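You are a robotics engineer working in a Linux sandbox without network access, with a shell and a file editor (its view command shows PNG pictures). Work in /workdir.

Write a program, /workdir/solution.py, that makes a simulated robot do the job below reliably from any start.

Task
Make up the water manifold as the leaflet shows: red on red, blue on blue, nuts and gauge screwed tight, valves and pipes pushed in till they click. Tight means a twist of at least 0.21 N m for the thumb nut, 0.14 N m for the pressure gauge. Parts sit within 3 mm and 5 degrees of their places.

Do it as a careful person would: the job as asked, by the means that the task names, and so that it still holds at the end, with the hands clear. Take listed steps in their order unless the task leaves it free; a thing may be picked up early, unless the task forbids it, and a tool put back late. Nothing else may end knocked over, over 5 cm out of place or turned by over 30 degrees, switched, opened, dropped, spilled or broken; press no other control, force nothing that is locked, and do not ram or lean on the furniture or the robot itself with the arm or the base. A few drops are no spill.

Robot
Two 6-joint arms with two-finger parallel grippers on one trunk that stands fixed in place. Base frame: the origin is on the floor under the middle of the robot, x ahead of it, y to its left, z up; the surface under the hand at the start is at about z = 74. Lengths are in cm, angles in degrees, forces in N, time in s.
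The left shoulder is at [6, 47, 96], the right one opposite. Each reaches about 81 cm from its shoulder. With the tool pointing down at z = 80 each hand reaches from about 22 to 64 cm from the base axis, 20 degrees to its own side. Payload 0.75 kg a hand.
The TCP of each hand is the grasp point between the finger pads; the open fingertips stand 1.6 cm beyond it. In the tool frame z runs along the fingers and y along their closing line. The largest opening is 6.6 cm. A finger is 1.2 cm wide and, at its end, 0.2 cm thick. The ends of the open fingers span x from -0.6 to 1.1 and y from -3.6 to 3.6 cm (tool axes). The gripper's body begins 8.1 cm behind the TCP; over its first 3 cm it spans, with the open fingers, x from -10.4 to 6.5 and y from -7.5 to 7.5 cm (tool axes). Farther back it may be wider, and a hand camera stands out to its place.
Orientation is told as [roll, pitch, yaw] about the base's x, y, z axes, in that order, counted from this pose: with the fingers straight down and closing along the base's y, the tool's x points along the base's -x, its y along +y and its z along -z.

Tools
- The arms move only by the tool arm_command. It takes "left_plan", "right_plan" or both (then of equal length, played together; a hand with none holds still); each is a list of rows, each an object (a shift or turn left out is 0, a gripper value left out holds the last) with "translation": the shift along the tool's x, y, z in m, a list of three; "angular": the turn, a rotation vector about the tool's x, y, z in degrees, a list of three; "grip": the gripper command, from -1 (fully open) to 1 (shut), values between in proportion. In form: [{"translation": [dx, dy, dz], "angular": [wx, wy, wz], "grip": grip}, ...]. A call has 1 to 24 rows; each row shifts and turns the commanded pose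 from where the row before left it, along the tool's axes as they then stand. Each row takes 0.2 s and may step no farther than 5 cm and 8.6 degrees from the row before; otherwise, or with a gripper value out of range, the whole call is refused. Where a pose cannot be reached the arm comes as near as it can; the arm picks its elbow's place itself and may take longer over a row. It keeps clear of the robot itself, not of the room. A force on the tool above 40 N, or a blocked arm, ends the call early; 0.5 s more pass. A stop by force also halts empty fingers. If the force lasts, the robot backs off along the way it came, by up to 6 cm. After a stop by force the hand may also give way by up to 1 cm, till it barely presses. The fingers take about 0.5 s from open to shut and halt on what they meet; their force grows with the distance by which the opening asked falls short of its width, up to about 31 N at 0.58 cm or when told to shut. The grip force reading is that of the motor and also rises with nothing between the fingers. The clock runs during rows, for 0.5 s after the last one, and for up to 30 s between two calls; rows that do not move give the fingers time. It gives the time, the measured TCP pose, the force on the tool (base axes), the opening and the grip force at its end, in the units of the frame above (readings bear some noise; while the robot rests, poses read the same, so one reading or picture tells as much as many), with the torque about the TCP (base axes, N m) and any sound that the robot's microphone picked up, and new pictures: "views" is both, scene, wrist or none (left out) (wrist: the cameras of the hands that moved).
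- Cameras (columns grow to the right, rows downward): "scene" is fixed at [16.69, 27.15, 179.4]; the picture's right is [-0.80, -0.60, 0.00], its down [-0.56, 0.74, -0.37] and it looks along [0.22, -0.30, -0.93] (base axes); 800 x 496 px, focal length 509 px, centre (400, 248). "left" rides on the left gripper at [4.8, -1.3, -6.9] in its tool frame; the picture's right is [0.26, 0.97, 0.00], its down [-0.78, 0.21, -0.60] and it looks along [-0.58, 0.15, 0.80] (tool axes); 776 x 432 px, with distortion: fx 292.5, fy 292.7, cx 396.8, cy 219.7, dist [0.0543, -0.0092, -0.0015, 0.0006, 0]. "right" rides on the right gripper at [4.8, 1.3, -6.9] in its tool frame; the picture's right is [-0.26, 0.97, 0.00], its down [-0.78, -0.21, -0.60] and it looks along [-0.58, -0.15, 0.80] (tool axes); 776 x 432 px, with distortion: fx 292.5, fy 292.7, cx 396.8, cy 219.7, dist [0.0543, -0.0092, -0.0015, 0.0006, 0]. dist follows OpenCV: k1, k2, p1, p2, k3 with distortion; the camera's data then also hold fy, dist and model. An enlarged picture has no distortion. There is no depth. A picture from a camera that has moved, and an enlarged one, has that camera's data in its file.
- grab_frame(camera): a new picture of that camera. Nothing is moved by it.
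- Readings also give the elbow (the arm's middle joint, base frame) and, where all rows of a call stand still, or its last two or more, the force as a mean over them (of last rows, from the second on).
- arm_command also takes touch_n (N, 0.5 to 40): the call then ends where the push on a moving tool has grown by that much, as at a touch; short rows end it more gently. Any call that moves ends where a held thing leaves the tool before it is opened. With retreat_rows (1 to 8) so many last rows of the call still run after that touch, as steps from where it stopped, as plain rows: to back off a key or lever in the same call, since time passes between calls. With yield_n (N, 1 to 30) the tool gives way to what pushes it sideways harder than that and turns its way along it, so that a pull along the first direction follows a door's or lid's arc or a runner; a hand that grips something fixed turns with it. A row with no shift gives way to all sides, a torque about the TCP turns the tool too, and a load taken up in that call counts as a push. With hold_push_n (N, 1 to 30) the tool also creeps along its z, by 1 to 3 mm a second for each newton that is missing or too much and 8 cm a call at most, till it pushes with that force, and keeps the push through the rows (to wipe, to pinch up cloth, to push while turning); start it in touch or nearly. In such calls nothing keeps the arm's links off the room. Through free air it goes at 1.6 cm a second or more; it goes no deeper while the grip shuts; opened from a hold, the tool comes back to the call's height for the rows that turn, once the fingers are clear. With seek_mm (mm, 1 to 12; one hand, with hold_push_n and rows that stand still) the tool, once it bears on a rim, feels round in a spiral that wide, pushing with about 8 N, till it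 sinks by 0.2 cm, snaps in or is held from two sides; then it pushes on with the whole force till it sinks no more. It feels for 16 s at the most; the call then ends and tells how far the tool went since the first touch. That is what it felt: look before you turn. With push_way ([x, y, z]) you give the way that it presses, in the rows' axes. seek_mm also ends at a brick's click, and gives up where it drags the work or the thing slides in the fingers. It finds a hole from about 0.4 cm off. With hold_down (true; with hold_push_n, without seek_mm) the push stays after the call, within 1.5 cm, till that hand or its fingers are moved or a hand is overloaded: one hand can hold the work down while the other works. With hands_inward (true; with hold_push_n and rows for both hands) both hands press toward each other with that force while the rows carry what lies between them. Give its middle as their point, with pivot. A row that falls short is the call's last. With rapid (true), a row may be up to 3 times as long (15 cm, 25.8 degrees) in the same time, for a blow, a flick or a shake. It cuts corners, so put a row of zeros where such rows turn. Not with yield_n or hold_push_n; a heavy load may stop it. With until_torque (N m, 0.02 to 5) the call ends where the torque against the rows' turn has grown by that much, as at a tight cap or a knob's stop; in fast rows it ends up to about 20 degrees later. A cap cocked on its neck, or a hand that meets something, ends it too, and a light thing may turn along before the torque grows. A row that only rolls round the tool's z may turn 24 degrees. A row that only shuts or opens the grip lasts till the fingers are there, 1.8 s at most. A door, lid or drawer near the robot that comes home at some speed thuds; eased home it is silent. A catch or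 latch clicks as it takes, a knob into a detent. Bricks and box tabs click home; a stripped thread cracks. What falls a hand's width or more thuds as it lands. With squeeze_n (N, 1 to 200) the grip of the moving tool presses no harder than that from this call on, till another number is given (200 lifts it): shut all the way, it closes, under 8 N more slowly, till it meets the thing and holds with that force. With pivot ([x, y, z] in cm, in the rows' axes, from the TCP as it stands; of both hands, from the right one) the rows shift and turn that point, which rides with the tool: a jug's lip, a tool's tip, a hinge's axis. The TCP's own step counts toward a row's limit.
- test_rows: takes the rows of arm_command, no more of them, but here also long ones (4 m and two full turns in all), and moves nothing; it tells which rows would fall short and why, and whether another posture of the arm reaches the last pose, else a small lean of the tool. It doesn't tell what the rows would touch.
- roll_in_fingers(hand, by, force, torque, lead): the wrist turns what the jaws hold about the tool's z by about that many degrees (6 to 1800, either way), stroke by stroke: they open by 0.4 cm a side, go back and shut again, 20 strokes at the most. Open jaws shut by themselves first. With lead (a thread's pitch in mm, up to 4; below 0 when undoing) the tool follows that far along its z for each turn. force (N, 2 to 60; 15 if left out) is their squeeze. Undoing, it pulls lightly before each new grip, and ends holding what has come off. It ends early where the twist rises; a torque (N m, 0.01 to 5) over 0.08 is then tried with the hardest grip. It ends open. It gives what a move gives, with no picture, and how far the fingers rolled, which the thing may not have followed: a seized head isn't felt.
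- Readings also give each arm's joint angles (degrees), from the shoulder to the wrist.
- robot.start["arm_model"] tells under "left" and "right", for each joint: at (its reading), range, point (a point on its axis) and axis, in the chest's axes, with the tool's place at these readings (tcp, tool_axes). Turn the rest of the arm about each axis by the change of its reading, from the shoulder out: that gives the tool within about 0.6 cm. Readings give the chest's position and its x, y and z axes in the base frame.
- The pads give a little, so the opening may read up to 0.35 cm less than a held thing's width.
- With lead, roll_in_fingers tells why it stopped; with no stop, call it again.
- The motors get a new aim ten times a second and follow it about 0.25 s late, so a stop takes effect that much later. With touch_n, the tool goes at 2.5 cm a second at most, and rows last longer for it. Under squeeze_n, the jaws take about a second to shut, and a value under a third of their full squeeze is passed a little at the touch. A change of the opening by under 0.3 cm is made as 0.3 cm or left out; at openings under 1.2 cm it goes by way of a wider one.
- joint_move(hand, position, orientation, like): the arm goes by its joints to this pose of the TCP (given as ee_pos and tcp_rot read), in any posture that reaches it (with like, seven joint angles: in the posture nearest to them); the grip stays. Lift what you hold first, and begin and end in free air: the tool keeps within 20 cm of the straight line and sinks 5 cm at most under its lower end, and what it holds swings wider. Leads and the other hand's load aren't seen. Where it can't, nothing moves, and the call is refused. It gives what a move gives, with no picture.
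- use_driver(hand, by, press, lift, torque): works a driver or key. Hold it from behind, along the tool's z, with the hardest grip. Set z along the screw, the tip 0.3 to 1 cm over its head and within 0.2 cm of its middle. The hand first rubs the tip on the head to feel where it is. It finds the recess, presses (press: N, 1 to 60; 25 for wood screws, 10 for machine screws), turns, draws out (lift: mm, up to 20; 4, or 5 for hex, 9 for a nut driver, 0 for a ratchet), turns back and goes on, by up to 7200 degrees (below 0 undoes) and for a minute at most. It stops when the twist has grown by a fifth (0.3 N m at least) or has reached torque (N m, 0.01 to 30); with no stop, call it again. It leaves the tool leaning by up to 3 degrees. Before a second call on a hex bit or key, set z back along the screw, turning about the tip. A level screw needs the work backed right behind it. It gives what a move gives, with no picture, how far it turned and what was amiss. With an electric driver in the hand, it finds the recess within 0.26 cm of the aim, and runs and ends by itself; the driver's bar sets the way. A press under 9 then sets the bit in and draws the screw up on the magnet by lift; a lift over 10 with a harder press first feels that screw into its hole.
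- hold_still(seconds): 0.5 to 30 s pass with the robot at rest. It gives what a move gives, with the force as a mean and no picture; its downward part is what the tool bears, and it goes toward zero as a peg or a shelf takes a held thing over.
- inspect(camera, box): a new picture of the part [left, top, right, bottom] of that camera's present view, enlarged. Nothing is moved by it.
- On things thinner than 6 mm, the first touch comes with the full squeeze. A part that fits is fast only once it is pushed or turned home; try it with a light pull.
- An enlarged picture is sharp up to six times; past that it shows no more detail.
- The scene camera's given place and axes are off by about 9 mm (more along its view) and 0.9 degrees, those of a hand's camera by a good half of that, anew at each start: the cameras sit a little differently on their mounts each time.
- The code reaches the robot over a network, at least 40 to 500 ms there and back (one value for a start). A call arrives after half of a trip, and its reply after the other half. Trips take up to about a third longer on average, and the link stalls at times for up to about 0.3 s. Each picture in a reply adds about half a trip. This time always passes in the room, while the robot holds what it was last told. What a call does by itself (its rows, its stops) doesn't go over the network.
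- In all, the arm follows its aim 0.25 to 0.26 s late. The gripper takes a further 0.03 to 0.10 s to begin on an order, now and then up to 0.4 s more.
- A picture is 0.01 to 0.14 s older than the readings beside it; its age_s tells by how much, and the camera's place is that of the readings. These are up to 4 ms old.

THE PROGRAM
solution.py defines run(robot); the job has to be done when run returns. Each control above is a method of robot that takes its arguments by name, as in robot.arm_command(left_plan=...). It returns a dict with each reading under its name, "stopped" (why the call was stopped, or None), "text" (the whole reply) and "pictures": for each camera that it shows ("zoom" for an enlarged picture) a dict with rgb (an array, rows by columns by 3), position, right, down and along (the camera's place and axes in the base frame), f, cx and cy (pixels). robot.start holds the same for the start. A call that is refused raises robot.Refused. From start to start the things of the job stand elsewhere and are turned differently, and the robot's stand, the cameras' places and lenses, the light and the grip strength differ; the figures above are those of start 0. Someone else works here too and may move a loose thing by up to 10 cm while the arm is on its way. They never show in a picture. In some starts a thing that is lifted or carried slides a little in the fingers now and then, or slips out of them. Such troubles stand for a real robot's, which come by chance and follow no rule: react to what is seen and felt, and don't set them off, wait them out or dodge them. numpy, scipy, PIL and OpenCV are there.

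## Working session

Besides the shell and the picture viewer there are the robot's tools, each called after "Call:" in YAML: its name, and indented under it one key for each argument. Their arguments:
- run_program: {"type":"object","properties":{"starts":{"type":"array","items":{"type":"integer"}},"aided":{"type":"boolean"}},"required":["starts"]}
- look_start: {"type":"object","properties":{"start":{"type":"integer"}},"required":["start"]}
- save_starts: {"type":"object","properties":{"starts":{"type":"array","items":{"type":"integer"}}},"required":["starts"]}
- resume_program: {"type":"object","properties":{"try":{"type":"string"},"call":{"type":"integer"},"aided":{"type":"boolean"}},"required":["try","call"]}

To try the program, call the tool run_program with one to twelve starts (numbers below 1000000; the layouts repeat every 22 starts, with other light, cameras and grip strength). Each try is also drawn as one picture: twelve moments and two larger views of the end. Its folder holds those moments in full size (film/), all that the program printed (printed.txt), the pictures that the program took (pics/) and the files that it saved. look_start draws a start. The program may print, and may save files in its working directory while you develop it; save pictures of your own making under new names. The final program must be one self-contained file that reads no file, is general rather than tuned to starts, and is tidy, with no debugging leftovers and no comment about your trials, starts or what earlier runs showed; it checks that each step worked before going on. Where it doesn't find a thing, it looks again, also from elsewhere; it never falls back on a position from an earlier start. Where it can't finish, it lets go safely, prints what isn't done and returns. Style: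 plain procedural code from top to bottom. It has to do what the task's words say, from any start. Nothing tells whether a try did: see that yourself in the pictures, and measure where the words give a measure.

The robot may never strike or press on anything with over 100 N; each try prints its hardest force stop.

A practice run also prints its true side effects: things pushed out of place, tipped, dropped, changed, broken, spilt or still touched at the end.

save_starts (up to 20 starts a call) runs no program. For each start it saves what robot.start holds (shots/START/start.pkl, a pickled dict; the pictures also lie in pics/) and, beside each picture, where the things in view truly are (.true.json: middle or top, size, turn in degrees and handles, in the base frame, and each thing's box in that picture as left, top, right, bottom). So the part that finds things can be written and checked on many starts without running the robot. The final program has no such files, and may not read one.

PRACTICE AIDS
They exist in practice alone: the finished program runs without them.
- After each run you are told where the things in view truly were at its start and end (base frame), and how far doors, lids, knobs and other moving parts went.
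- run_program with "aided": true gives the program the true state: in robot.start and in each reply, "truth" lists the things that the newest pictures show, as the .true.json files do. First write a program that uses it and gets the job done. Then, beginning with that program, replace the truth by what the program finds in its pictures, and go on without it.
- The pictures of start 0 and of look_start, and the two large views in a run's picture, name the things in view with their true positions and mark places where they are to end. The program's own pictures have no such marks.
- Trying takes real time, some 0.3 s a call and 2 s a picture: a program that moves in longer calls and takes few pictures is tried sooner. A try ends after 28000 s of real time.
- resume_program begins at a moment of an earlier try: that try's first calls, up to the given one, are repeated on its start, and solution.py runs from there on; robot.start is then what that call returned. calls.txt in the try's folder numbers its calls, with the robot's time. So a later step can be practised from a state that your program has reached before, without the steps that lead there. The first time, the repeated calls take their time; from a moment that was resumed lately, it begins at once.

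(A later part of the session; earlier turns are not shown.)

```bash
cd /workdir && ls && wc -l src/* && ls runs 2>/dev/null | tail -30
```

```text
dev
pics
runs
shots
solution.py
src
start0
tab.py
view
    86 src/a_geom.py
    52 src/b_arm_model.py
   121 src/c_rays.py
   185 src/d_parts.py
   217 src/e_fit.py
    88 src/g_room.py
   351 src/h_hands.py
   281 src/i_plan.py
   354 src/j_skills.py
   289 src/k_find.py
   141 src/l_board.py
   105 src/m_main.py
  2270 total
009_start0
010_start0
011_start0
012_start0
013_start0
014_start0
015_start0
016_start0
017_start0
018_start0
019_start0
020_start23
020_start24
020_start25
020_start26
020_start27
020_start28
020_start29
020_start30
020_start31
020_start32
021_start29
021_start30
022_start23
022_start25
022_start26
022_start28
022_start29
022_start30
022_start32
```

```bash
cd /workdir && cat src/a_geom.py src/b_arm_model.py src/c_rays.py src/d_parts.py
```

```text
"""Assembles the water manifold of the leaflet with two arms.

Every part has a small solid model. The models are fitted to the edges in the pictures: in the scene camera to
find the parts, in the hand cameras to find where the hand and the part in it truly are. Lengths are in cm.
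"""
from functools import cache
from itertools import product
from types import SimpleNamespace as Record

import cv2
import numpy as np
from numpy.linalg import inv as inverse, norm
from scipy.optimize import linear_sum_assignment
from scipy.spatial import ConvexHull
from scipy.spatial.transform import Rotation

# ---------------------------------------------------------------- poses

X, Y, Z = np.eye(3)


def unit(v):
    return np.asarray(v, float) / norm(v, axis=-1, keepdims=True)


def turn(vector):
    """Rotation matrix of a rotation vector in degrees."""
    return cv2.Rodrigues(np.radians(np.asarray(vector, float)))[0]


def turn_vector(rotation):
    return Rotation.from_matrix(rotation).as_rotvec(degrees=True)


def pose(position=(0, 0, 0), rotation=np.eye(3)):
    matrix = np.eye(4)
    matrix[:3, :3], matrix[:3, 3] = rotation, position
    return matrix


def flat_pose(x, y, z, yaw=0.0):
    return pose((x, y, z), turn(Z * yaw))


def apply(matrix, points):
    return np.asarray(points) @ matrix[:3, :3].T + matrix[:3, 3]


def shifted(matrix, shift):
    return pose(matrix[:3, 3] + shift, matrix[:3, :3])


def twist_pose(twist):
    return pose(twist[:3], turn(twist[3:]))


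def pose_twist(matrix):
    return np.r_[matrix[:3, 3], turn_vector(matrix[:3, :3])]


def about(frame, twist):
    """The move that shifts and turns things by a twist that is given in the frame's axes."""
    return frame @ twist_pose(twist) @ inverse(frame)


def azimuth_of(vector):
    return np.degrees(np.arctan2(vector[1], vector[0]))


def yaw_of(matrix):
    return azimuth_of(matrix[:, 0])


def wrap(angle, period=360.0):
    return (angle + period / 2) % period - period / 2


def angle_between(a, b):
    return np.degrees(np.arccos(np.clip(unit(a) @ unit(b), -1, 1)))


def gap(a, b):
    """Distance and angle between two poses."""
    return norm(a[:3, 3] - b[:3, 3]), norm(turn_vector(a[:3, :3].T @ b[:3, :3]))


# ---------------------------------------------------------------- the arm's geometry

TOOL_DOWN = np.diag([-1.0, 1.0, -1.0])
JOINT_LOW, JOINT_HIGH = np.array([-175, -104, 2, -175, -105, -175]), np.array([175, 70, 178, 175, 126, 175])
UPPER_ARM, UPPER_BEND, FOREARM, HAND_LENGTH = 30.6, 11.3, 30.0, 20.0


def tool_rotation(azimuth, lean=0.0):
    """The tool pointing down, its camera behind it as seen along the azimuth, and its tip leaning that way."""
    return turn(Z * azimuth) @ turn(Y * -lean) @ TOOL_DOWN


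def forward(shoulder, joints):
    """The tool's pose at these joint angles, and a point and the direction of each joint's axis."""
    frame, points, axes = pose(shoulder), [], []
    bends = joints + np.array([0, UPPER_BEND, -UPPER_BEND, 0, 0, 0])
    for axis, angle, length in zip((Z, Y, Y, Z, Y, Z), bends, (0, UPPER_ARM, FOREARM, 0, HAND_LENGTH, 0)):
        points.append(frame[:3, 3])
        axes.append(frame[:3, :3] @ axis)
        frame = frame @ pose(rotation=turn(axis * angle)) @ pose(Z * length)
    return frame, np.array(points), np.array(axes)


def jacobian(shoulder, joints):
    """The tool's shift and turn, in the base's axes, for one degree of each joint."""
    tool, points, axes = forward(shoulder, joints)
    return np.r_[np.radians(np.cross(axes, tool[:3, 3] - points)).T, axes.T]


def backward(shoulder, tools):
    """Joint angles (elbow up, wrist not flipped) for one tool pose or many, and the reach that is left."""
    wrist = tools[..., :3, 3] - HAND_LENGTH * tools[..., :3, 2] - shoulder
    away = norm(wrist, axis=-1)
    waist = np.arctan2(wrist[..., 1], wrist[..., 0])
    elbow = np.arccos(np.clip((away ** 2 - UPPER_ARM ** 2 - FOREARM ** 2) / (2 * UPPER_ARM * FOREARM), -1, 1))
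    upper = np.arccos(wrist[..., 2] / away) - np.arctan2(FOREARM * np.sin(elbow), UPPER_ARM + FOREARM * np.cos(elbow))
    forearm = Rotation.from_euler('ZY', np.stack([waist, upper + elbow], -1).reshape(-1, 2)).inv().as_matrix()
    rest = forearm.reshape(*waist.shape, 3, 3) @ tools[..., :3, :3]
    angles = np.stack([waist, upper, elbow, np.arctan2(rest[..., 1, 2], rest[..., 0, 2]),
                       np.arccos(np.clip(rest[..., 2, 2], -1, 1)), np.arctan2(rest[..., 2, 1], -rest[..., 2, 0])], -1)
    return np.degrees(angles) - np.array([0, UPPER_BEND, -UPPER_BEND, 0, 0, 0]), UPPER_ARM + FOREARM - away


def base_twist(start, end):
    """The shift and turn from one pose to another, in the base's axes."""
    return np.r_[end[:3, 3] - start[:3, 3], turn_vector(end[:3, :3] @ start[:3, :3].T)]


def twisted(matrix, twist):
    return pose(matrix[:3, 3] + twist[:3], turn(twist[3:]) @ matrix[:3, :3])


# ---------------------------------------------------------------- solid models

WOOD, RED, BLUE, BRASS, COPPER, WHITE, BLACK, STEEL, HOLE, BORE, HAND, SILVER, PAPER, ANY = range(14)
ALONG_X, ALONG_Y = turn(Y * 90), turn(X * -90)


def lathe(profile, at=(0, 0, 0), axes=np.eye(3)):
    """A solid of revolution from rows (radius, height, material of the surface up to the next row)."""
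    return 'lathe', pose(at, axes), profile


def prism(outline, bottom, top, material, at=(0, 0, 0), axes=np.eye(3), top_outline=None):
    low = np.c_[outline, [bottom] * len(outline)]
    high = np.c_[outline if top_outline is None else top_outline, [top] * len(outline)]
    return 'prism', pose(at, axes), (low, high, material)


def rectangle(x, y):
    return [(x[0], y[0]), (x[1], y[0]), (x[1], y[1]), (x[0], y[1])]


def box(x, y, z, material):
    return prism(rectangle(x, y), *z, material)


def polygon(sides, radius, phase=0.0):
    angles = np.radians(phase + np.arange(sides) * 360 / sides)
    return radius * np.c_[np.cos(angles), np.sin(angles)]


def steps(length, spacing=0.12):
    count = max(2, int(length / spacing + 0.37))
    return (np.arange(count) + 0.5) / count


def make_shape(solids):
    """Turns solids into surfaces for casting rays and into points along their sharp edges."""
    bands, planes, materials, edges, corners = [], [], [], [np.zeros((0, 6))], []
    for kind, frame, data in solids:
        if kind == 'lathe':
            for (r0, z0, material), (r1, z1, _) in zip(data, data[1:]):
                bands.append([*frame[:3, 3], *frame[:3, 2], r0, z0, r1, z1 + 1e-4 * (z0 == z1), material])
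            for radius, height, _ in data:
                corners += list(apply(frame, np.c_[polygon(4, radius * 1.42), [height] * 4]))
                if radius > 0:
                    angles = 2 * np.pi * steps(2 * np.pi * radius)
                    ring = np.c_[np.cos(angles), np.sin(angles), 0 * angles]
                    edges.append(np.c_[apply(frame, radius * ring + Z * height), np.cross(Z, ring) @ frame[:3, :3].T])
            continue
        low, high = apply(frame, data[0]), apply(frame, data[1])
        for starts, ends in ((low, np.roll(low, 1, 0)), (high, np.roll(high, 1, 0)), (low, high)):
            for a, b in zip(starts, ends):
                along = steps(norm(b - a))[:, None]
                edges.append(np.c_[a + along * (b - a), np.tile(unit(b - a), (len(along), 1))])
        planes.append(np.unique(ConvexHull(np.r_[low, high]).equations.round(5), axis=0))
        materials.append(data[2])
        corners += [*low, *high]
    most = max([len(p) for p in planes], default=1)
    planes = np.array([np.resize(p, (most, 4)) for p in planes]).reshape(-1, most, 4)
    return Record(bands=np.array(bands).reshape(-1, 11), planes=planes, materials=np.array(materials, int),
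                  edges=np.concatenate(edges), low=np.min(corners, 0), high=np.max(corners, 0))


def hit_shape(shape, eye, rays):
    """Distance to the first surface along each unit ray, in the shape's frame, and that surface's material."""
    distances = []
    if len(shape.bands):
        offset, axis = eye - shape.bands[:, :3], shape.bands[:, 3:6]
        r0, z0, r1, z1 = shape.bands[:, 6:10].T
        slope, height, climb = (r1 - r0) / (z1 - z0), (offset * axis).sum(1), rays @ axis.T
        radius = r0 + slope * (height - z0)
        a = 1 - climb ** 2 * (1 + slope ** 2)
        b = rays @ offset.T - climb * (height + slope * radius)
        root = np.sqrt(b * b - a * ((offset ** 2).sum(1) - height ** 2 - radius ** 2))
        both = np.stack([(-b - root) / a, (root - b) / a])
        level = height + both * climb
        distances.append(np.where((both > 0) & ((level - z0) * (level - z1) <= 0), both, np.inf).min(0))
    if len(shape.planes):
        closing = np.einsum('kmi,ni->mnk', shape.planes[..., :3], rays, optimize=True)
        crossing = -(shape.planes[..., :3] @ eye + shape.planes[..., 3]).T[:, None] / closing
        enter = np.where(closing < 0, crossing, -np.inf).max(0)
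        leave = np.where(closing >= 0, crossing, np.inf).min(0)
        distances.append(np.where((enter < leave) & (enter > 0), enter, np.inf))
    distances = np.concatenate(distances, 1)
    first = distances.argmin(1)
    return distances[np.arange(len(rays)), first], np.r_[shape.bands[:, 10].astype(int), shape.materials][first]


def cast(things, eye, rays):
    """Distance, material and index of the first thing along each unit ray from the eye."""
    distance, material, owner = np.full(len(rays), np.inf), np.full(len(rays), ANY), np.full(len(rays), -1)
    with np.errstate(divide='ignore', invalid='ignore'):
        for index, thing in enumerate(things):
            local_eye, local = apply(inverse(thing.pose), eye), thing.pose[:3, :3].T @ rays.T
            a, b = (thing.shape.low - local_eye)[:, None] / local, (thing.shape.high - local_eye)[:, None] / local
            enter, leave = np.minimum(a, b).max(0), np.maximum(a, b).min(0)
            near = np.flatnonzero((enter <= leave) & (leave > 0) & (enter < distance))
            if len(near):
                found, surface = hit_shape(thing.shape, local_eye, local.T[near])
                nearer = found < distance[near]
                near = near[nearer]
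                distance[near], material[near], owner[near] = found[nearer], surface[nearer], index
    return distance, material, owner


def outline_points(thing, eye):
    """Points and tangents along a thing's sharp edges and along the silhouettes of its cylinders."""
    local_eye, rows = apply(inverse(thing.pose), eye), [thing.shape.edges]
    for band in thing.shape.bands:
        centre, axis, (r0, z0, r1, z1) = band[:3], band[3:6], band[6:10]
        across = local_eye - centre - axis * ((local_eye - centre) @ axis)
        away = norm(across)
        if r0 == r1 and away > r0 * 1.05:
            along = (z0 + steps(abs(z1 - z0)) * (z1 - z0))[:, None] * axis + centre
            for side in (-1, 1):
                out = (across * r0 + side * np.sqrt(away ** 2 - r0 ** 2) * np.cross(axis, across)) / away ** 2
                rows.append(np.c_[along + r0 * out, np.tile(axis, (len(along), 1))])
    rows = np.concatenate(rows)
    return apply(thing.pose, rows[:, :3]), rows[:, 3:] @ thing.pose[:3, :3].T


# ---------------------------------------------------------------- the kit and the hand

TABLE, TRAY_HEIGHT, BOARD_HEIGHT = 74.0, 2.4, 2.0
STUD_X, ROW_Y, STUD_TOP, BLOCK_HEIGHT = 12.8, 5.5, 8.7, 4.1
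PORT_X, GAUGE_X, PORT_TOP, GAUGE_PORT_TOP, VALVE_TOP, SOCKET_DEPTH = (-2.9, 2.9, 8.7), -8.7, 6.0, 5.2, 7.6, 2.0
HANDLE_DIP = 16.0
SIDE = {RED: -1, BLUE: 1}
SUNK = {'valve': 2.0, 'pipe': 2.1, 'gauge': 1.0}
BASES = ('board', 'tray', 'leaflet')
TIGHT = {'nut': 0.21, 'gauge': 0.14}
NAMES = {RED: 'red ', BLUE: 'blue ', None: ''}


def socket(bottom, top, at=(0, 0, 0)):
    return lathe([(1.2, bottom, BRASS), (1.2, top - 0.55, SILVER), (1.27, top - 0.55, SILVER), (1.27, top - 0.12, SILVER),
                  (1.2, top - 0.12, BRASS), (1.2, top, BRASS), (0.95, top, BRASS), (0.8, top - 0.15, BORE),
                  (0.8, top - SOCKET_DEPTH, BORE), (0, top - SOCKET_DEPTH, BORE)], at)


def dark_hole(radius, x, y, top):
    return lathe([(radius, top + 0.01, HOLE), (0, top + 0.01, HOLE)], (x, y, 0))


def board_solids(_):
    top = BOARD_HEIGHT
    solids = [box((-16.5, 16.5), (-10, 10), (0, top), WOOD)]
    solids += [box((-10, 10), (side * 3.125, side * 7.875), (top, top + 0.02), colour) for colour, side in SIDE.items()]
    for x in (-STUD_X, STUD_X):
        solids += [lathe([(0.35, top, ANY), (0.35, STUD_TOP - 1.35, STEEL), (0.38, STUD_TOP - 1.3, STEEL),
                          (0.38, STUD_TOP - 0.2, STEEL), (0.27, STUD_TOP, STEEL), (0, STUD_TOP, STEEL)], (x, 0, 0)),
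                   prism(polygon(6, 0.68), top, top + 0.6, ANY, (x, 0, 0))]
        for y in (-ROW_Y, ROW_Y):
            for side in (-1, 1):
                solids += [box((x - 1.52, x + 1.52), (y + side * 1.67, y + side * 2.0), (top, top + 0.94), BLACK),
                           box((x + side * 1.18, x + side * 1.52), (y - 2.0, y + 2.0), (top, top + 0.94), BLACK)]
    return solids


def header_solids(colour):
    axis = (0, 0, 2.6)
    solids = [lathe([(1.2, -11.75, COPPER), (1.2, 11.75, COPPER)], axis, ALONG_X),
              lathe([(1.1, 13.85, colour), (1.1, 16.1, colour), (0, 16.1, colour)], axis, ALONG_X),
              prism(polygon(6, 1.25, 30), -14.7, -13.85, BRASS, axis, ALONG_X)]
    for x in (-STUD_X, STUD_X):
        solids += [box((x - 1.06, x + 1.06), (-1.55, 1.55), (0, BLOCK_HEIGHT), colour),
                   lathe([(0.3, BLOCK_HEIGHT, colour), (0.3, 4.6, colour), (0.15, 4.8, colour), (0, 4.8, colour)], (x, 0, 0))]
    solids += [socket(3.2, PORT_TOP, (x, 0, 0)) for x in PORT_X]
    if colour == RED:
        return solids + [prism(polygon(6, 1.1, 30), 3.4, 5.1, BRASS, (GAUGE_X, 0, 0))]
    top = GAUGE_PORT_TOP
    return solids + [lathe([(1.07, 3.2, BRASS), (1.07, top, BRASS), (0.77, top, BRASS), (0.65, top - 0.12, BORE),
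                            (0.65, top - 1.2, BORE), (0, top - 1.2, BORE)], (GAUGE_X, 0, 0))]


def valve_solids(colour):
    return [lathe([(0, 0, COPPER), (0.75, 0, COPPER), (0.75, 2.0, COPPER)]), prism(polygon(6, 1.2), 2.0, 3.2, BRASS),
            lathe([(1.2, 3.2, BRASS), (1.2, 3.64, colour), (1.2, 4.55, BRASS)]), socket(4.55, VALVE_TOP),
            box((-0.6, 0.6), (-2.42, -1.95), (2.68, 5.9), colour),
            lathe([(0.3, -1.95, BRASS), (0.3, -1.1, BRASS)], (0, 0, 3.9), ALONG_Y)]


def pipe_solids(colour):
    return [lathe([(0, 0, colour), (0.75, 0, colour), (0.75, 8.86, WHITE), (0.92, 8.86, WHITE), (0.92, 10, WHITE), (0, 10, WHITE)])]


def nut_solids(_):
    return [lathe([(0.42, 0, BRASS), (0.85, 0, BRASS), (0.85, 0.5, BLACK), (1.51, 0.5, BLACK), (1.51, 1.55, BLACK),
                   (1.39, 1.7, BLACK), (0, 1.7, BLACK)]), dark_hole(0.42, 0, 0, -0.02)]


def bar_solids(_):
    holes = ((0.4, -ROW_Y), (0.46, 0), (0.4, ROW_Y))
    return [box((-1.2, 1.2), (-6.8, 6.8), (0, 1.2), STEEL)] + [dark_hole(r, 0, y, top) for r, y in holes for top in (-0.02, 1.2)]


def gauge_solids(_):
    return [lathe([(0, 0, BRASS), (0.58, 0, BRASS), (0.58, 1.0, BRASS), (0.8, 1.0, BRASS), (0.8, 2.2, BLACK),
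                   (2.4, 2.2, BLACK), (2.4, 4.15, BLACK), (2.18, 4.25, WHITE), (0, 4.25, WHITE)])]


def tray_slots(colour):
    """Where a tray holds its parts, seen from its header's place: kind, pose, and whether it is a hole."""
    side, top = SIDE[colour], TRAY_HEIGHT
    slots = [('header', flat_pose(0, 0, top), False), ('bar', flat_pose(7.7, side * 11.5, top), False),
             ('nut', flat_pose(14, side * 9, top), False)]
    for x in (-12, -5.5, 1):
        slots += [('valve', flat_pose(x, side * 17, 0.4, -90), True), ('pipe', flat_pose(x, side * 10, 0.3), True)]
    return slots + [('gauge', flat_pose(14, side * 17, top - 1.0), True)] * (colour == BLUE)


def tray_solids(colour):
    holes = [dark_hole(0.65 if kind == 'gauge' else 0.85, *slot[:2, 3], TRAY_HEIGHT)
             for kind, slot, hole in tray_slots(colour) if hole]
    return [box((-16.2, 16.8), (SIDE[colour] * -2.7, SIDE[colour] * 20.2), (0, TRAY_HEIGHT), WOOD)] + holes


def leaflet_solids(_):
    return [prism(rectangle((0, 19), (-21, 21)), 0, 26, PAPER, top_outline=rectangle((15.3, 15.6), (-21, 21)))]


def table_solids(_):
    return [box((20, 110), (-85, 85), (-3, 0), WOOD)]


# A finger's cross-sections from its tip back: z, its least and greatest x, and its inner and outer face.
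FINGER = np.array([(1.6, -0.16, 0.82, 0, 0.15), (-3.2, -1.89, 1.82, 0.46, 2.1), (-3.8, -2.1, 2.2, 0.52, 2.2),
                   (-4.6, -2.4, 3.0, 0.6, 2.6), (-5.9, -2.7, 3.0, 0.7, 2.6), (-8.1, -2.3, 2.5, 0.7, 2.6)])
PAD = np.array([0.2, 0, 0.7])


def finger_solids(side, tip_material=HAND):
    outlines = [rectangle(row[1:3], side * row[3:]) for row in FINGER]
    return [prism(outlines[i], FINGER[i, 0], FINGER[i + 1, 0], HAND if i else tip_material, top_outline=outlines[i + 1])
            for i in range(len(FINGER) - 1)]


SOLIDS = {'board': board_solids, 'header': header_solids, 'valve': valve_solids, 'pipe': pipe_solids, 'nut': nut_solids,
          'bar': bar_solids, 'gauge': gauge_solids, 'tray': tray_solids, 'leaflet': leaflet_solids, 'table': table_solids,
          'finger': finger_solids, 'fingertip': lambda side: finger_solids(side, BLACK)}


@cache
def shape_of(kind, colour):
    return make_shape(SOLIDS[kind](colour))


def make_thing(kind, colour=None, at=np.eye(4)):
    """A thing in the room. It rests on its base, if it has one, and moves with that."""
    return Record(kind=kind, colour=colour, shape=shape_of(kind, colour), pose=at, attitude=np.eye(3), base=None,
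                  depth=0.0, seat=None, lost=False)


def name_of(thing):
    return NAMES[thing.colour] + thing.kind


def centre_of(thing):
    return apply(thing.pose, (thing.shape.low + thing.shape.high) / 2)


def root_of(thing):
    return thing if thing.base is None else root_of(thing.base)


def is_lost(thing):
    return thing.lost or (thing.base is not None and is_lost(thing.base))


def lift_off(thing):
    """Notes that a thing no longer rests where it did."""
    if thing.seat:
        thing.seat.part, thing.seat.fast, thing.seat.done = None, False, False
    thing.base, thing.seat = None, None


def lose(thing):
    lift_off(thing)
    thing.lost = True


def come_to_rest(part, place):
    """Notes on what a part rests, how deep in it, and which way up."""
    part.base, part.depth, part.attitude, part.seat = place.base, place.depth, part.pose[:3, :3], place.seat
    if place.seat:
        place.seat.part = part


def rolled_down(at):
    """A lying valve's pose once it has rolled till its handle touches the ground."""
    dip = np.degrees(np.arctan2(at[2, 1], abs(at[2, 0])))
    return at @ flat_pose(0, 0, 0, np.copysign(1, at[2, 0]) * (dip - HANDLE_DIP))


def of_kind(job, kind):
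    return [thing for thing in job.things if thing.kind == kind]


def index_of(things, thing):
    return next(index for index, other in enumerate(things) if other is thing)


def without(things, left_out):
    return [thing for thing in things if not any(thing is other for other in left_out)]
```

```bash
cd /workdir && cat src/e_fit.py src/g_room.py
```

```text
# ---------------------------------------------------------------- fitting models to pictures

# For each material: its usual colour, and how much its lightness and its two hues vary (on a log scale).
LOOKS = {WOOD: ((186, 157, 121), (0.28, 0.04, 0.05)), RED: ((190, 60, 58), (0.3, 0.2, 0.1)),
         BLUE: ((60, 98, 180), (0.3, 0.13, 0.13)), BRASS: ((160, 120, 45), (0.45, 0.11, 0.2)),
         COPPER: ((172, 95, 55), (0.4, 0.16, 0.13)), WHITE: ((235, 235, 232), (0.22, 0.04, 0.04)),
         BLACK: ((50, 49, 48), (0.3, 0.05, 0.05)), STEEL: ((175, 173, 170), (0.4, 0.05, 0.05)),
         HOLE: ((50, 38, 27), (0.33, 0.1, 0.1)), BORE: ((72, 42, 8), (0.3, 0.13, 0.2)),
         HAND: ((50, 50, 50), (0.3, 0.05, 0.05)), SILVER: ((200, 190, 175), (0.35, 0.06, 0.08)),
         PAPER: ((188, 182, 172), (0.3, 0.04, 0.05)), ANY: ((186, 157, 121), (0.5, 0.2, 0.2))}
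MODEL_FLAW = 0.025


def colour_features(rgb):
    """Lightness and two hues on a log scale, so that an edge looks alike in any light."""
    mix = np.array([[1 / 3, 1 / 3, 1 / 3], [1, -1, 0], [0, 1, -1]], np.float32)
    return np.log(np.asarray(rgb, np.float32) + 25) @ mix.T


COLOUR = colour_features([LOOKS[m][0] for m in sorted(LOOKS)])
SPREAD = np.array([LOOKS[m][1] for m in sorted(LOOKS)])


def make_view(picture):
    """A pinhole view of a picture that the robot sent."""
    rgb, f, cx, cy = picture['rgb'], picture['f'], picture['cx'], picture['cy']
    valid = np.ones(rgb.shape[:2], np.uint8)
    if picture.get('dist') is not None:
        real = np.array([[f, 0, cx - 0.5], [0, picture.get('fy', f), cy - 0.5], [0, 0, 1]])
        ideal = np.array([[f, 0, cx - 0.5], [0, f, cy - 0.5], [0, 0, 1]])
        maps = cv2.initUndistortRectifyMap(real, np.array(picture['dist']), None, ideal, rgb.shape[1::-1], cv2.CV_32FC1)
        rgb = cv2.remap(rgb, *maps, cv2.INTER_LINEAR, borderMode=cv2.BORDER_REPLICATE)
        valid = cv2.remap(valid, *maps, cv2.INTER_NEAREST)
    axes = Rotation.from_matrix(np.c_[picture['right'], picture['down'], picture['along']]).as_matrix()
    return Record(rgb=rgb, features=colour_features(rgb), f=f, centre=np.array([cx - 0.5, cy - 0.5]),
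                  pose=pose(picture['position'], axes), valid=valid)


def project(view, points):
    local = apply(inverse(view.pose), points)
    return view.centre + view.f * local[..., :2] / np.maximum(local[..., 2:], 1e-3)


def pixel_rays(view, pixels):
    return unit(np.c_[(pixels - view.centre) / view.f, np.ones(len(pixels))]) @ view.pose[:3, :3].T


def in_view(view, pixels, margin=3):
    size = np.array(view.valid.shape[::-1])
    inside = ((pixels >= margin) & (pixels < size - margin)).all(-1)
    cell = np.clip(pixels, 0, size - 1).astype(int)
    return inside & (view.valid[cell[..., 1], cell[..., 0]] > 0)


def look_up(image, pixels):
    grid = np.ascontiguousarray(pixels, np.float32)
    return cv2.remap(image, grid, None, cv2.INTER_LINEAR, borderMode=cv2.BORDER_REPLICATE)


def visible_edges(view, group, others, most=1500, spacing=2.5):
    """Where the group's models say that one material meets another in the view, and how that edge should look."""
    eye, things = view.pose[:3, 3], list(group) + list(others)
    outlines = [outline_points(thing, eye) for thing in group]
    points, tangents = (np.concatenate(rows) for rows in zip(*outlines))
    owner = np.repeat(np.arange(len(group)), [len(rows[0]) for rows in outlines])
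    pixels = project(view, points)
    along = project(view, points + 0.12 * tangents) - pixels
    length = norm(along, axis=1) + 1e-9
    normals = np.c_[along[:, 1], -along[:, 0]] / length[:, None]
    share = np.minimum(length / spacing, 1) * in_view(view, pixels) * ((points - eye) @ view.pose[:3, 2] > 2)
    weight = np.bincount(owner, share, len(group))[owner] + 100
    share *= np.minimum(4 * most / weight ** 0.6 / max((share / weight ** 0.6).sum(), 1e-3), 1)
    keep = np.flatnonzero(np.diff(np.floor(np.cumsum(share)), prepend=0) > 0)

    def beside(offset):
        both = np.r_[pixels[keep] + offset * normals[keep], pixels[keep] - offset * normals[keep]]
        return [values.reshape(2, -1) for values in cast(things, eye, pixel_rays(view, both))]

    distance, sides, hit = beside(0.25)
    away = norm(points[keep] - eye, axis=1)
    good = (sides[0] != sides[1]) & (sides != HAND).all(0) & (hit == owner[keep]).any(0)
    good &= np.abs(distance.min(0) - away) < 0.15 + np.sqrt(away / view.f)
    keep, sides = keep[good], sides[:, good]
    good = (beside(1.8)[1] == sides).all(0)
    keep, sides = keep[good], sides[:, good]
    step = COLOUR[sides[0]] - COLOUR[sides[1]]
    weights = step / (SPREAD[sides[0]] ** 2 + SPREAD[sides[1]] ** 2 + np.array([0.1, 0.05, 0.05]) ** 2)
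    contrast = (weights * step).sum(1)
    good = contrast > 1.5
    keep, weights = keep[good], weights[good] / contrast[good, None]
    return Record(points=points[keep], pixels=pixels[keep], normals=normals[keep], weights=weights.astype(np.float32),
                  owner=owner[keep], index=keep, sides=sides[:, good])


def pixel_motion(view, points, frame):
    """How far each point moves in the picture for a unit of each shift and turn about the frame."""
    local = apply(inverse(view.pose), points)
    by_point = np.zeros((len(points), 2, 3))
    by_point[:, 0, 0] = by_point[:, 1, 1] = 1
    by_point[:, :, 2] = -local[:, :2] / local[:, 2:]
    by_point = by_point * (view.f / local[:, 2, None, None]) @ view.pose[:3, :3].T
    turns = [np.radians(np.cross(axis, points - frame[:3, 3])) for axis in frame[:3, :3].T]
    return np.concatenate([by_point @ frame[:3, :3], by_point @ np.stack(turns, 2)], 2)


def gradient_images(view, pixels, margin, blur):
    """The smoothed colour gradients around the pixels, scaled so that a full step reads 1, and their corner."""
    low = np.maximum(pixels.min(0) - margin, 0).astype(int)
    high = (pixels.max(0) + margin + 2).astype(int)
    smooth = cv2.GaussianBlur(view.features[low[1]:high[1], low[0]:high[0]], (0, 0), blur)
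    scale = 2.5 * np.hypot(blur, 0.9) / 2
    return [cv2.Sobel(smooth, cv2.CV_32F, *order, ksize=1, scale=scale) for order in ((1, 0), (0, 1))], low


def edge_strength(gradients, corner, pixels, normals, weights):
    """How much the picture looks like the expected edge at pixels (edges by trials by 2)."""
    across = sum(look_up(image, pixels - corner) * normals[:, axis, None, None].astype(np.float32)
                 for axis, image in enumerate(gradients))
    return np.einsum('ntc,nc->nt', across, weights)


def search(view, edges, members, free):
    """The amount of a freedom that lays its things' edges best on the picture, by narrowing random trials."""
    chosen = np.flatnonzero(members[edges.owner])
    size = free.spread.shape[1]
    if len(chosen) < 12:
        return np.zeros(size)
    chosen = chosen[np.linspace(0, len(chosen) - 1, min(260, len(chosen))).astype(int)]
    pixels, normals, weights = edges.pixels[chosen], edges.normals[chosen], edges.weights[chosen]
    motion = pixel_motion(view, edges.points[chosen], free.frame) @ free.spread
    random = np.random.default_rng(0)
    reach = np.sqrt(np.median((motion ** 2).sum((1, 2))))
    trials, blur = random.normal(size=(400 * size, size)), reach / 3.5
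    trials[0] = 0
    while True:
        blur = max(blur, 1.0)
        gradients, corner = gradient_images(view, pixels, 3 * reach + 8, blur)
        moved = pixels[:, None] + np.einsum('nij,tj->nti', motion, trials, optimize=True)
        strength = edge_strength(gradients, corner, moved, normals, weights)
        score = np.clip(strength, -0.15, 0.6).mean(0) - 0.004 * (trials ** 2).sum(1)
        best = trials[np.argsort(-score)[:25]]
        if blur <= 1.0:
            return best[0]
        blur /= 1.45
        sharpness = np.einsum('nij,nik->jk', motion, motion) / len(motion) / (0.7 * blur) ** 2 + 5 * np.eye(size)
        trials = np.r_[best, np.repeat(best, 24, 0) + random.multivariate_normal(np.zeros(size), inverse(sharpness), 600)]


def edge_offsets(view, edges, reach):
    """For each edge point, the offsets along its normal at which the picture has such an edge, and their strengths."""
    offsets = np.arange(-reach - 0.5, reach + 0.6, 0.5)
    gradients, corner = gradient_images(view, edges.pixels, reach + 6, 0.8)
    line = edges.pixels[:, None] + offsets[None, :, None] * edges.normals[:, None]
    strength = edge_strength(gradients, corner, line, edges.normals, edges.weights)
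    before, middle, after = strength[:, :-2], strength[:, 1:-1], strength[:, 2:]
    peak = (middle >= before) & (middle > after) & (middle > 0.2)
    fine = 0.25 * (before - after) / np.minimum(before - 2 * middle + after, -1e-6)
    return offsets[1:-1] + np.where(peak, fine, 0), np.where(peak, np.minimum(middle, 0.8), 0)


def freedom(things, frame, spread):
    """Things that may move as one body; spread holds the likely shifts and turns about the frame."""
    spread = np.diag(spread) if np.ndim(spread) == 1 else spread
    return Record(things=things, frame=frame, spread=spread[:, spread.any(0)])


def fit(view, things, freedoms, others=(), wide=(), most=1500):
    """Moves the things within their freedoms, the first outermost, till their edges fit the view.

    The freedoms listed in wide are searched first. The result tells each freedom's move and what stays uncertain
    of the first, and for each thing its pose, the number of its edge points in view and the share that was found.
    """
    members = np.array([[any(thing is member for member in free.things) for thing in things] for free in freedoms])
    ends = np.cumsum([free.spread.shape[1] for free in freedoms])
    parts = [slice(end - free.spread.shape[1], end) for end, free in zip(ends, freedoms)]
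    amount, normal = np.zeros(ends[-1]), np.eye(ends[-1])
    counts, found = np.zeros(len(things)), np.zeros(len(things))

    def placed():
        moves = [about(free.frame, free.spread @ amount[part]) for free, part in zip(freedoms, parts)]
        poses = np.array([thing.pose for thing in things])
        for move, inside in zip(moves[::-1], members[::-1]):
            poses[inside] = move @ poses[inside]
        return moves, poses

    def edges_now():
        return visible_edges(view, [Record(shape=thing.shape, pose=at) for thing, at in zip(things, placed()[1])], others, most)

    for index in wide:
        amount[parts[index]] = search(view, edges_now(), members[index], freedoms[index])
    for widths in ((3.0, 2.0, 1.5, 1.0), (1.5, 1.0, 0.8, 0.8)):
        edges = edges_now()
        if len(edges.points) < 12:
            break
        offsets, strengths = edge_offsets(view, edges, 2.5 * widths[0])
        slope = np.zeros((len(offsets), len(amount)))
        for free, part, inside, move in zip(freedoms, parts, members[:, edges.owner], placed()[0]):
            frame = pose(apply(move, free.frame[:3, 3]), free.frame[:3, :3])
            motion = pixel_motion(view, edges.points[inside], frame) @ free.spread
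            slope[inside, part] = np.einsum('ni,nij->nj', edges.normals[inside], motion)
        change = np.zeros(len(amount))
        flaw = MODEL_FLAW * view.f / norm(edges.points - view.pose[:3, 3], axis=1, keepdims=True)
        for width in np.hypot(np.repeat(widths, 2)[:, None, None], flaw):
            match = strengths * np.exp(-0.5 * ((offsets - (slope @ change)[:, None]) / width) ** 2)
            match /= (match.sum(1, keepdims=True) + 0.08) * (2 * width) ** 2
            normal = slope.T @ (slope * match.sum(1)[:, None]) + np.eye(len(amount))
            change = np.linalg.solve(normal, slope.T @ (match * offsets).sum(1) - amount)
        amount += change
        hit = ((np.abs(offsets - (slope @ change)[:, None]) < 1.2 + flaw) & (strengths > 0)).any(1)
        counts, found = np.bincount(edges.owner, minlength=len(things)), np.bincount(edges.owner, hit, len(things))
    moves, poses = placed()
    spread = freedoms[0].spread
    return Record(moves=moves, poses=poses, counts=counts, shares=found / np.maximum(counts, 1), count=counts.sum(),
                  share=found.sum() / max(counts.sum(), 1), strain=norm(amount[parts[0]]),
                  covariance=spread @ inverse(normal)[parts[0], parts[0]] @ spread.T)


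# ---------------------------------------------------------------- free space

CELL = 0.25
# The boxes of the gripper's body in the tool's frame: rail, camera, motor block and wrist.
HAND_BOXES = (((-2.2, 2.2), (-7.5, 7.5), (-9.3, -6.7)), ((2.2, 6.3), (-2.3, 2.3), (-8.7, -6.5)),
              ((-10.4, -2), (-2.4, 2.4), (-13, -8.7)), ((-3.2, 3.2), (-3.2, 3.2), (-23, -9.3)))


def box_corners(thing):
    return apply(thing.pose, list(product(*zip(thing.shape.low, thing.shape.high))))


def make_room(things):
    """The things' heights as seen from above and, at each level, how far each spot lies beside what is higher."""
    things = [thing for thing in things if thing.kind != 'table']
    corners = np.concatenate([box_corners(thing) for thing in things] or [np.zeros((1, 3))])
    origin = np.r_[corners.min(0)[:2] - 5, TABLE]
    tops = np.full(((corners.max(0) + 5 - origin)[:2] / CELL).astype(int), TABLE)
    for thing in things:
        cells = ((box_corners(thing) - origin)[:, :2] / CELL).astype(int)
        x, y = np.mgrid[cells[:, 0].min():cells[:, 0].max() + 1, cells[:, 1].min():cells[:, 1].max() + 1].reshape(2, -1)
        eye = centre_of(thing) + Z * 400
        rays = unit(np.c_[origin[:2] + (np.c_[x, y] + 0.5) * CELL, np.full(len(x), eye[2] - 400)] - eye)
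        tops[x, y] = np.maximum(tops[x, y], eye[2] + cast([thing], eye, rays)[0] * rays[:, 2])
    beside = [np.zeros(tops.shape, np.uint8)]
    for level in np.arange(TABLE, tops.max() + 2 * CELL, CELL):
        free = cv2.distanceTransform((tops < level + 0.05).astype(np.uint8), cv2.DIST_L2, 5)
        beside.append((np.clip(free, 0.5, 25) * 10 - 5).astype(np.uint8))
    return Record(origin=origin, tops=tops, beside=np.array(beside))


def top_at(room, points):
    cells = np.clip(((points[..., :2] - room.origin[:2]) / CELL).astype(int), 0, np.array(room.tops.shape) - 1)
    return room.tops[cells[..., 0], cells[..., 1]]


def clearance(room, points, radii=0.0):
    """The least sideways gap between balls at these points and the things in the room; 0 or less where they touch."""
    cells = (points - room.origin) / CELL
    cells[..., 2] += 1 - radii / CELL
    x, y, z = (np.clip(cells[..., axis].astype(int), 0, size - 1) for axis, size in enumerate(np.roll(room.beside.shape, -1)))
    return (room.beside[z, x, y] * (CELL / 10) - radii).min(-1)


def spread_out(poses, points):
    """The points as they lie at each of the poses."""
    return points @ np.swapaxes(poses[:, :3, :3], 1, 2) + poses[:, None, :3, 3]


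def finger_section(z):
    """The least and greatest x of a finger, and its inner and outer face, at these z."""
    return [np.interp(-z, -FINGER[:, 0], column) for column in FINGER[:, 1:].T]


@cache
def hand_balls():
    """Points all over the shut hand in the tool's frame, each with a radius and with the way it moves as the hand opens."""
    rows = []
    for z in np.r_[np.arange(1.6, -2.0, -0.5), np.arange(-2.2, -7.5, -0.9)]:
        x0, x1, inner, outer = finger_section(z)
        rows += [(x, side * y, z, max(0, -0.05 * z), side / 2) for x in np.linspace(x0, x1, 4) for y in (inner, outer) for side in (-1, 1)]
    for limits in HAND_BOXES:
        axes = [np.linspace(low + 0.3, high - 0.3, int((high - low) / 1.9) + 2) for low, high in limits]
        rows += [(*point, 0.8, 0) for point in product(*axes) if any(value in axis[[0, -1]] for value, axis in zip(point, axes))]
    return np.array(rows)


def hand_clearance(room, tools, openings):
    """The gap between the room's things and the hand, at each of these tool poses."""
    balls = hand_balls()
    spread = tools[:, None, :3, 1] * np.reshape(openings, (-1, 1, 1)) * balls[:, 4:]
    return clearance(room, spread_out(tools, balls[:, :3]) + spread, balls[:, 3])


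def arm_clearance(room, arm, tools, openings):
    """The gap between the room's things and the hand with its forearm."""
    wrists = tools[:, :3, 3] - HAND_LENGTH * tools[:, :3, 2]
    forearms = wrists[:, None] + unit(arm.shoulder - wrists)[:, None] * np.arange(0, 25, 4)[:, None]
    return np.minimum(hand_clearance(room, tools, openings), clearance(room, forearms, 3.5))


@cache
def skin_of(kind, colour):
    """Points all over a thing, in its own frame."""
    points = np.concatenate([outline_points(make_thing(kind, colour), eye)[0] for eye in 300 * np.eye(3)])
    return points[np.unique(np.round(points / 0.6), axis=0, return_index=True)[1]]
```

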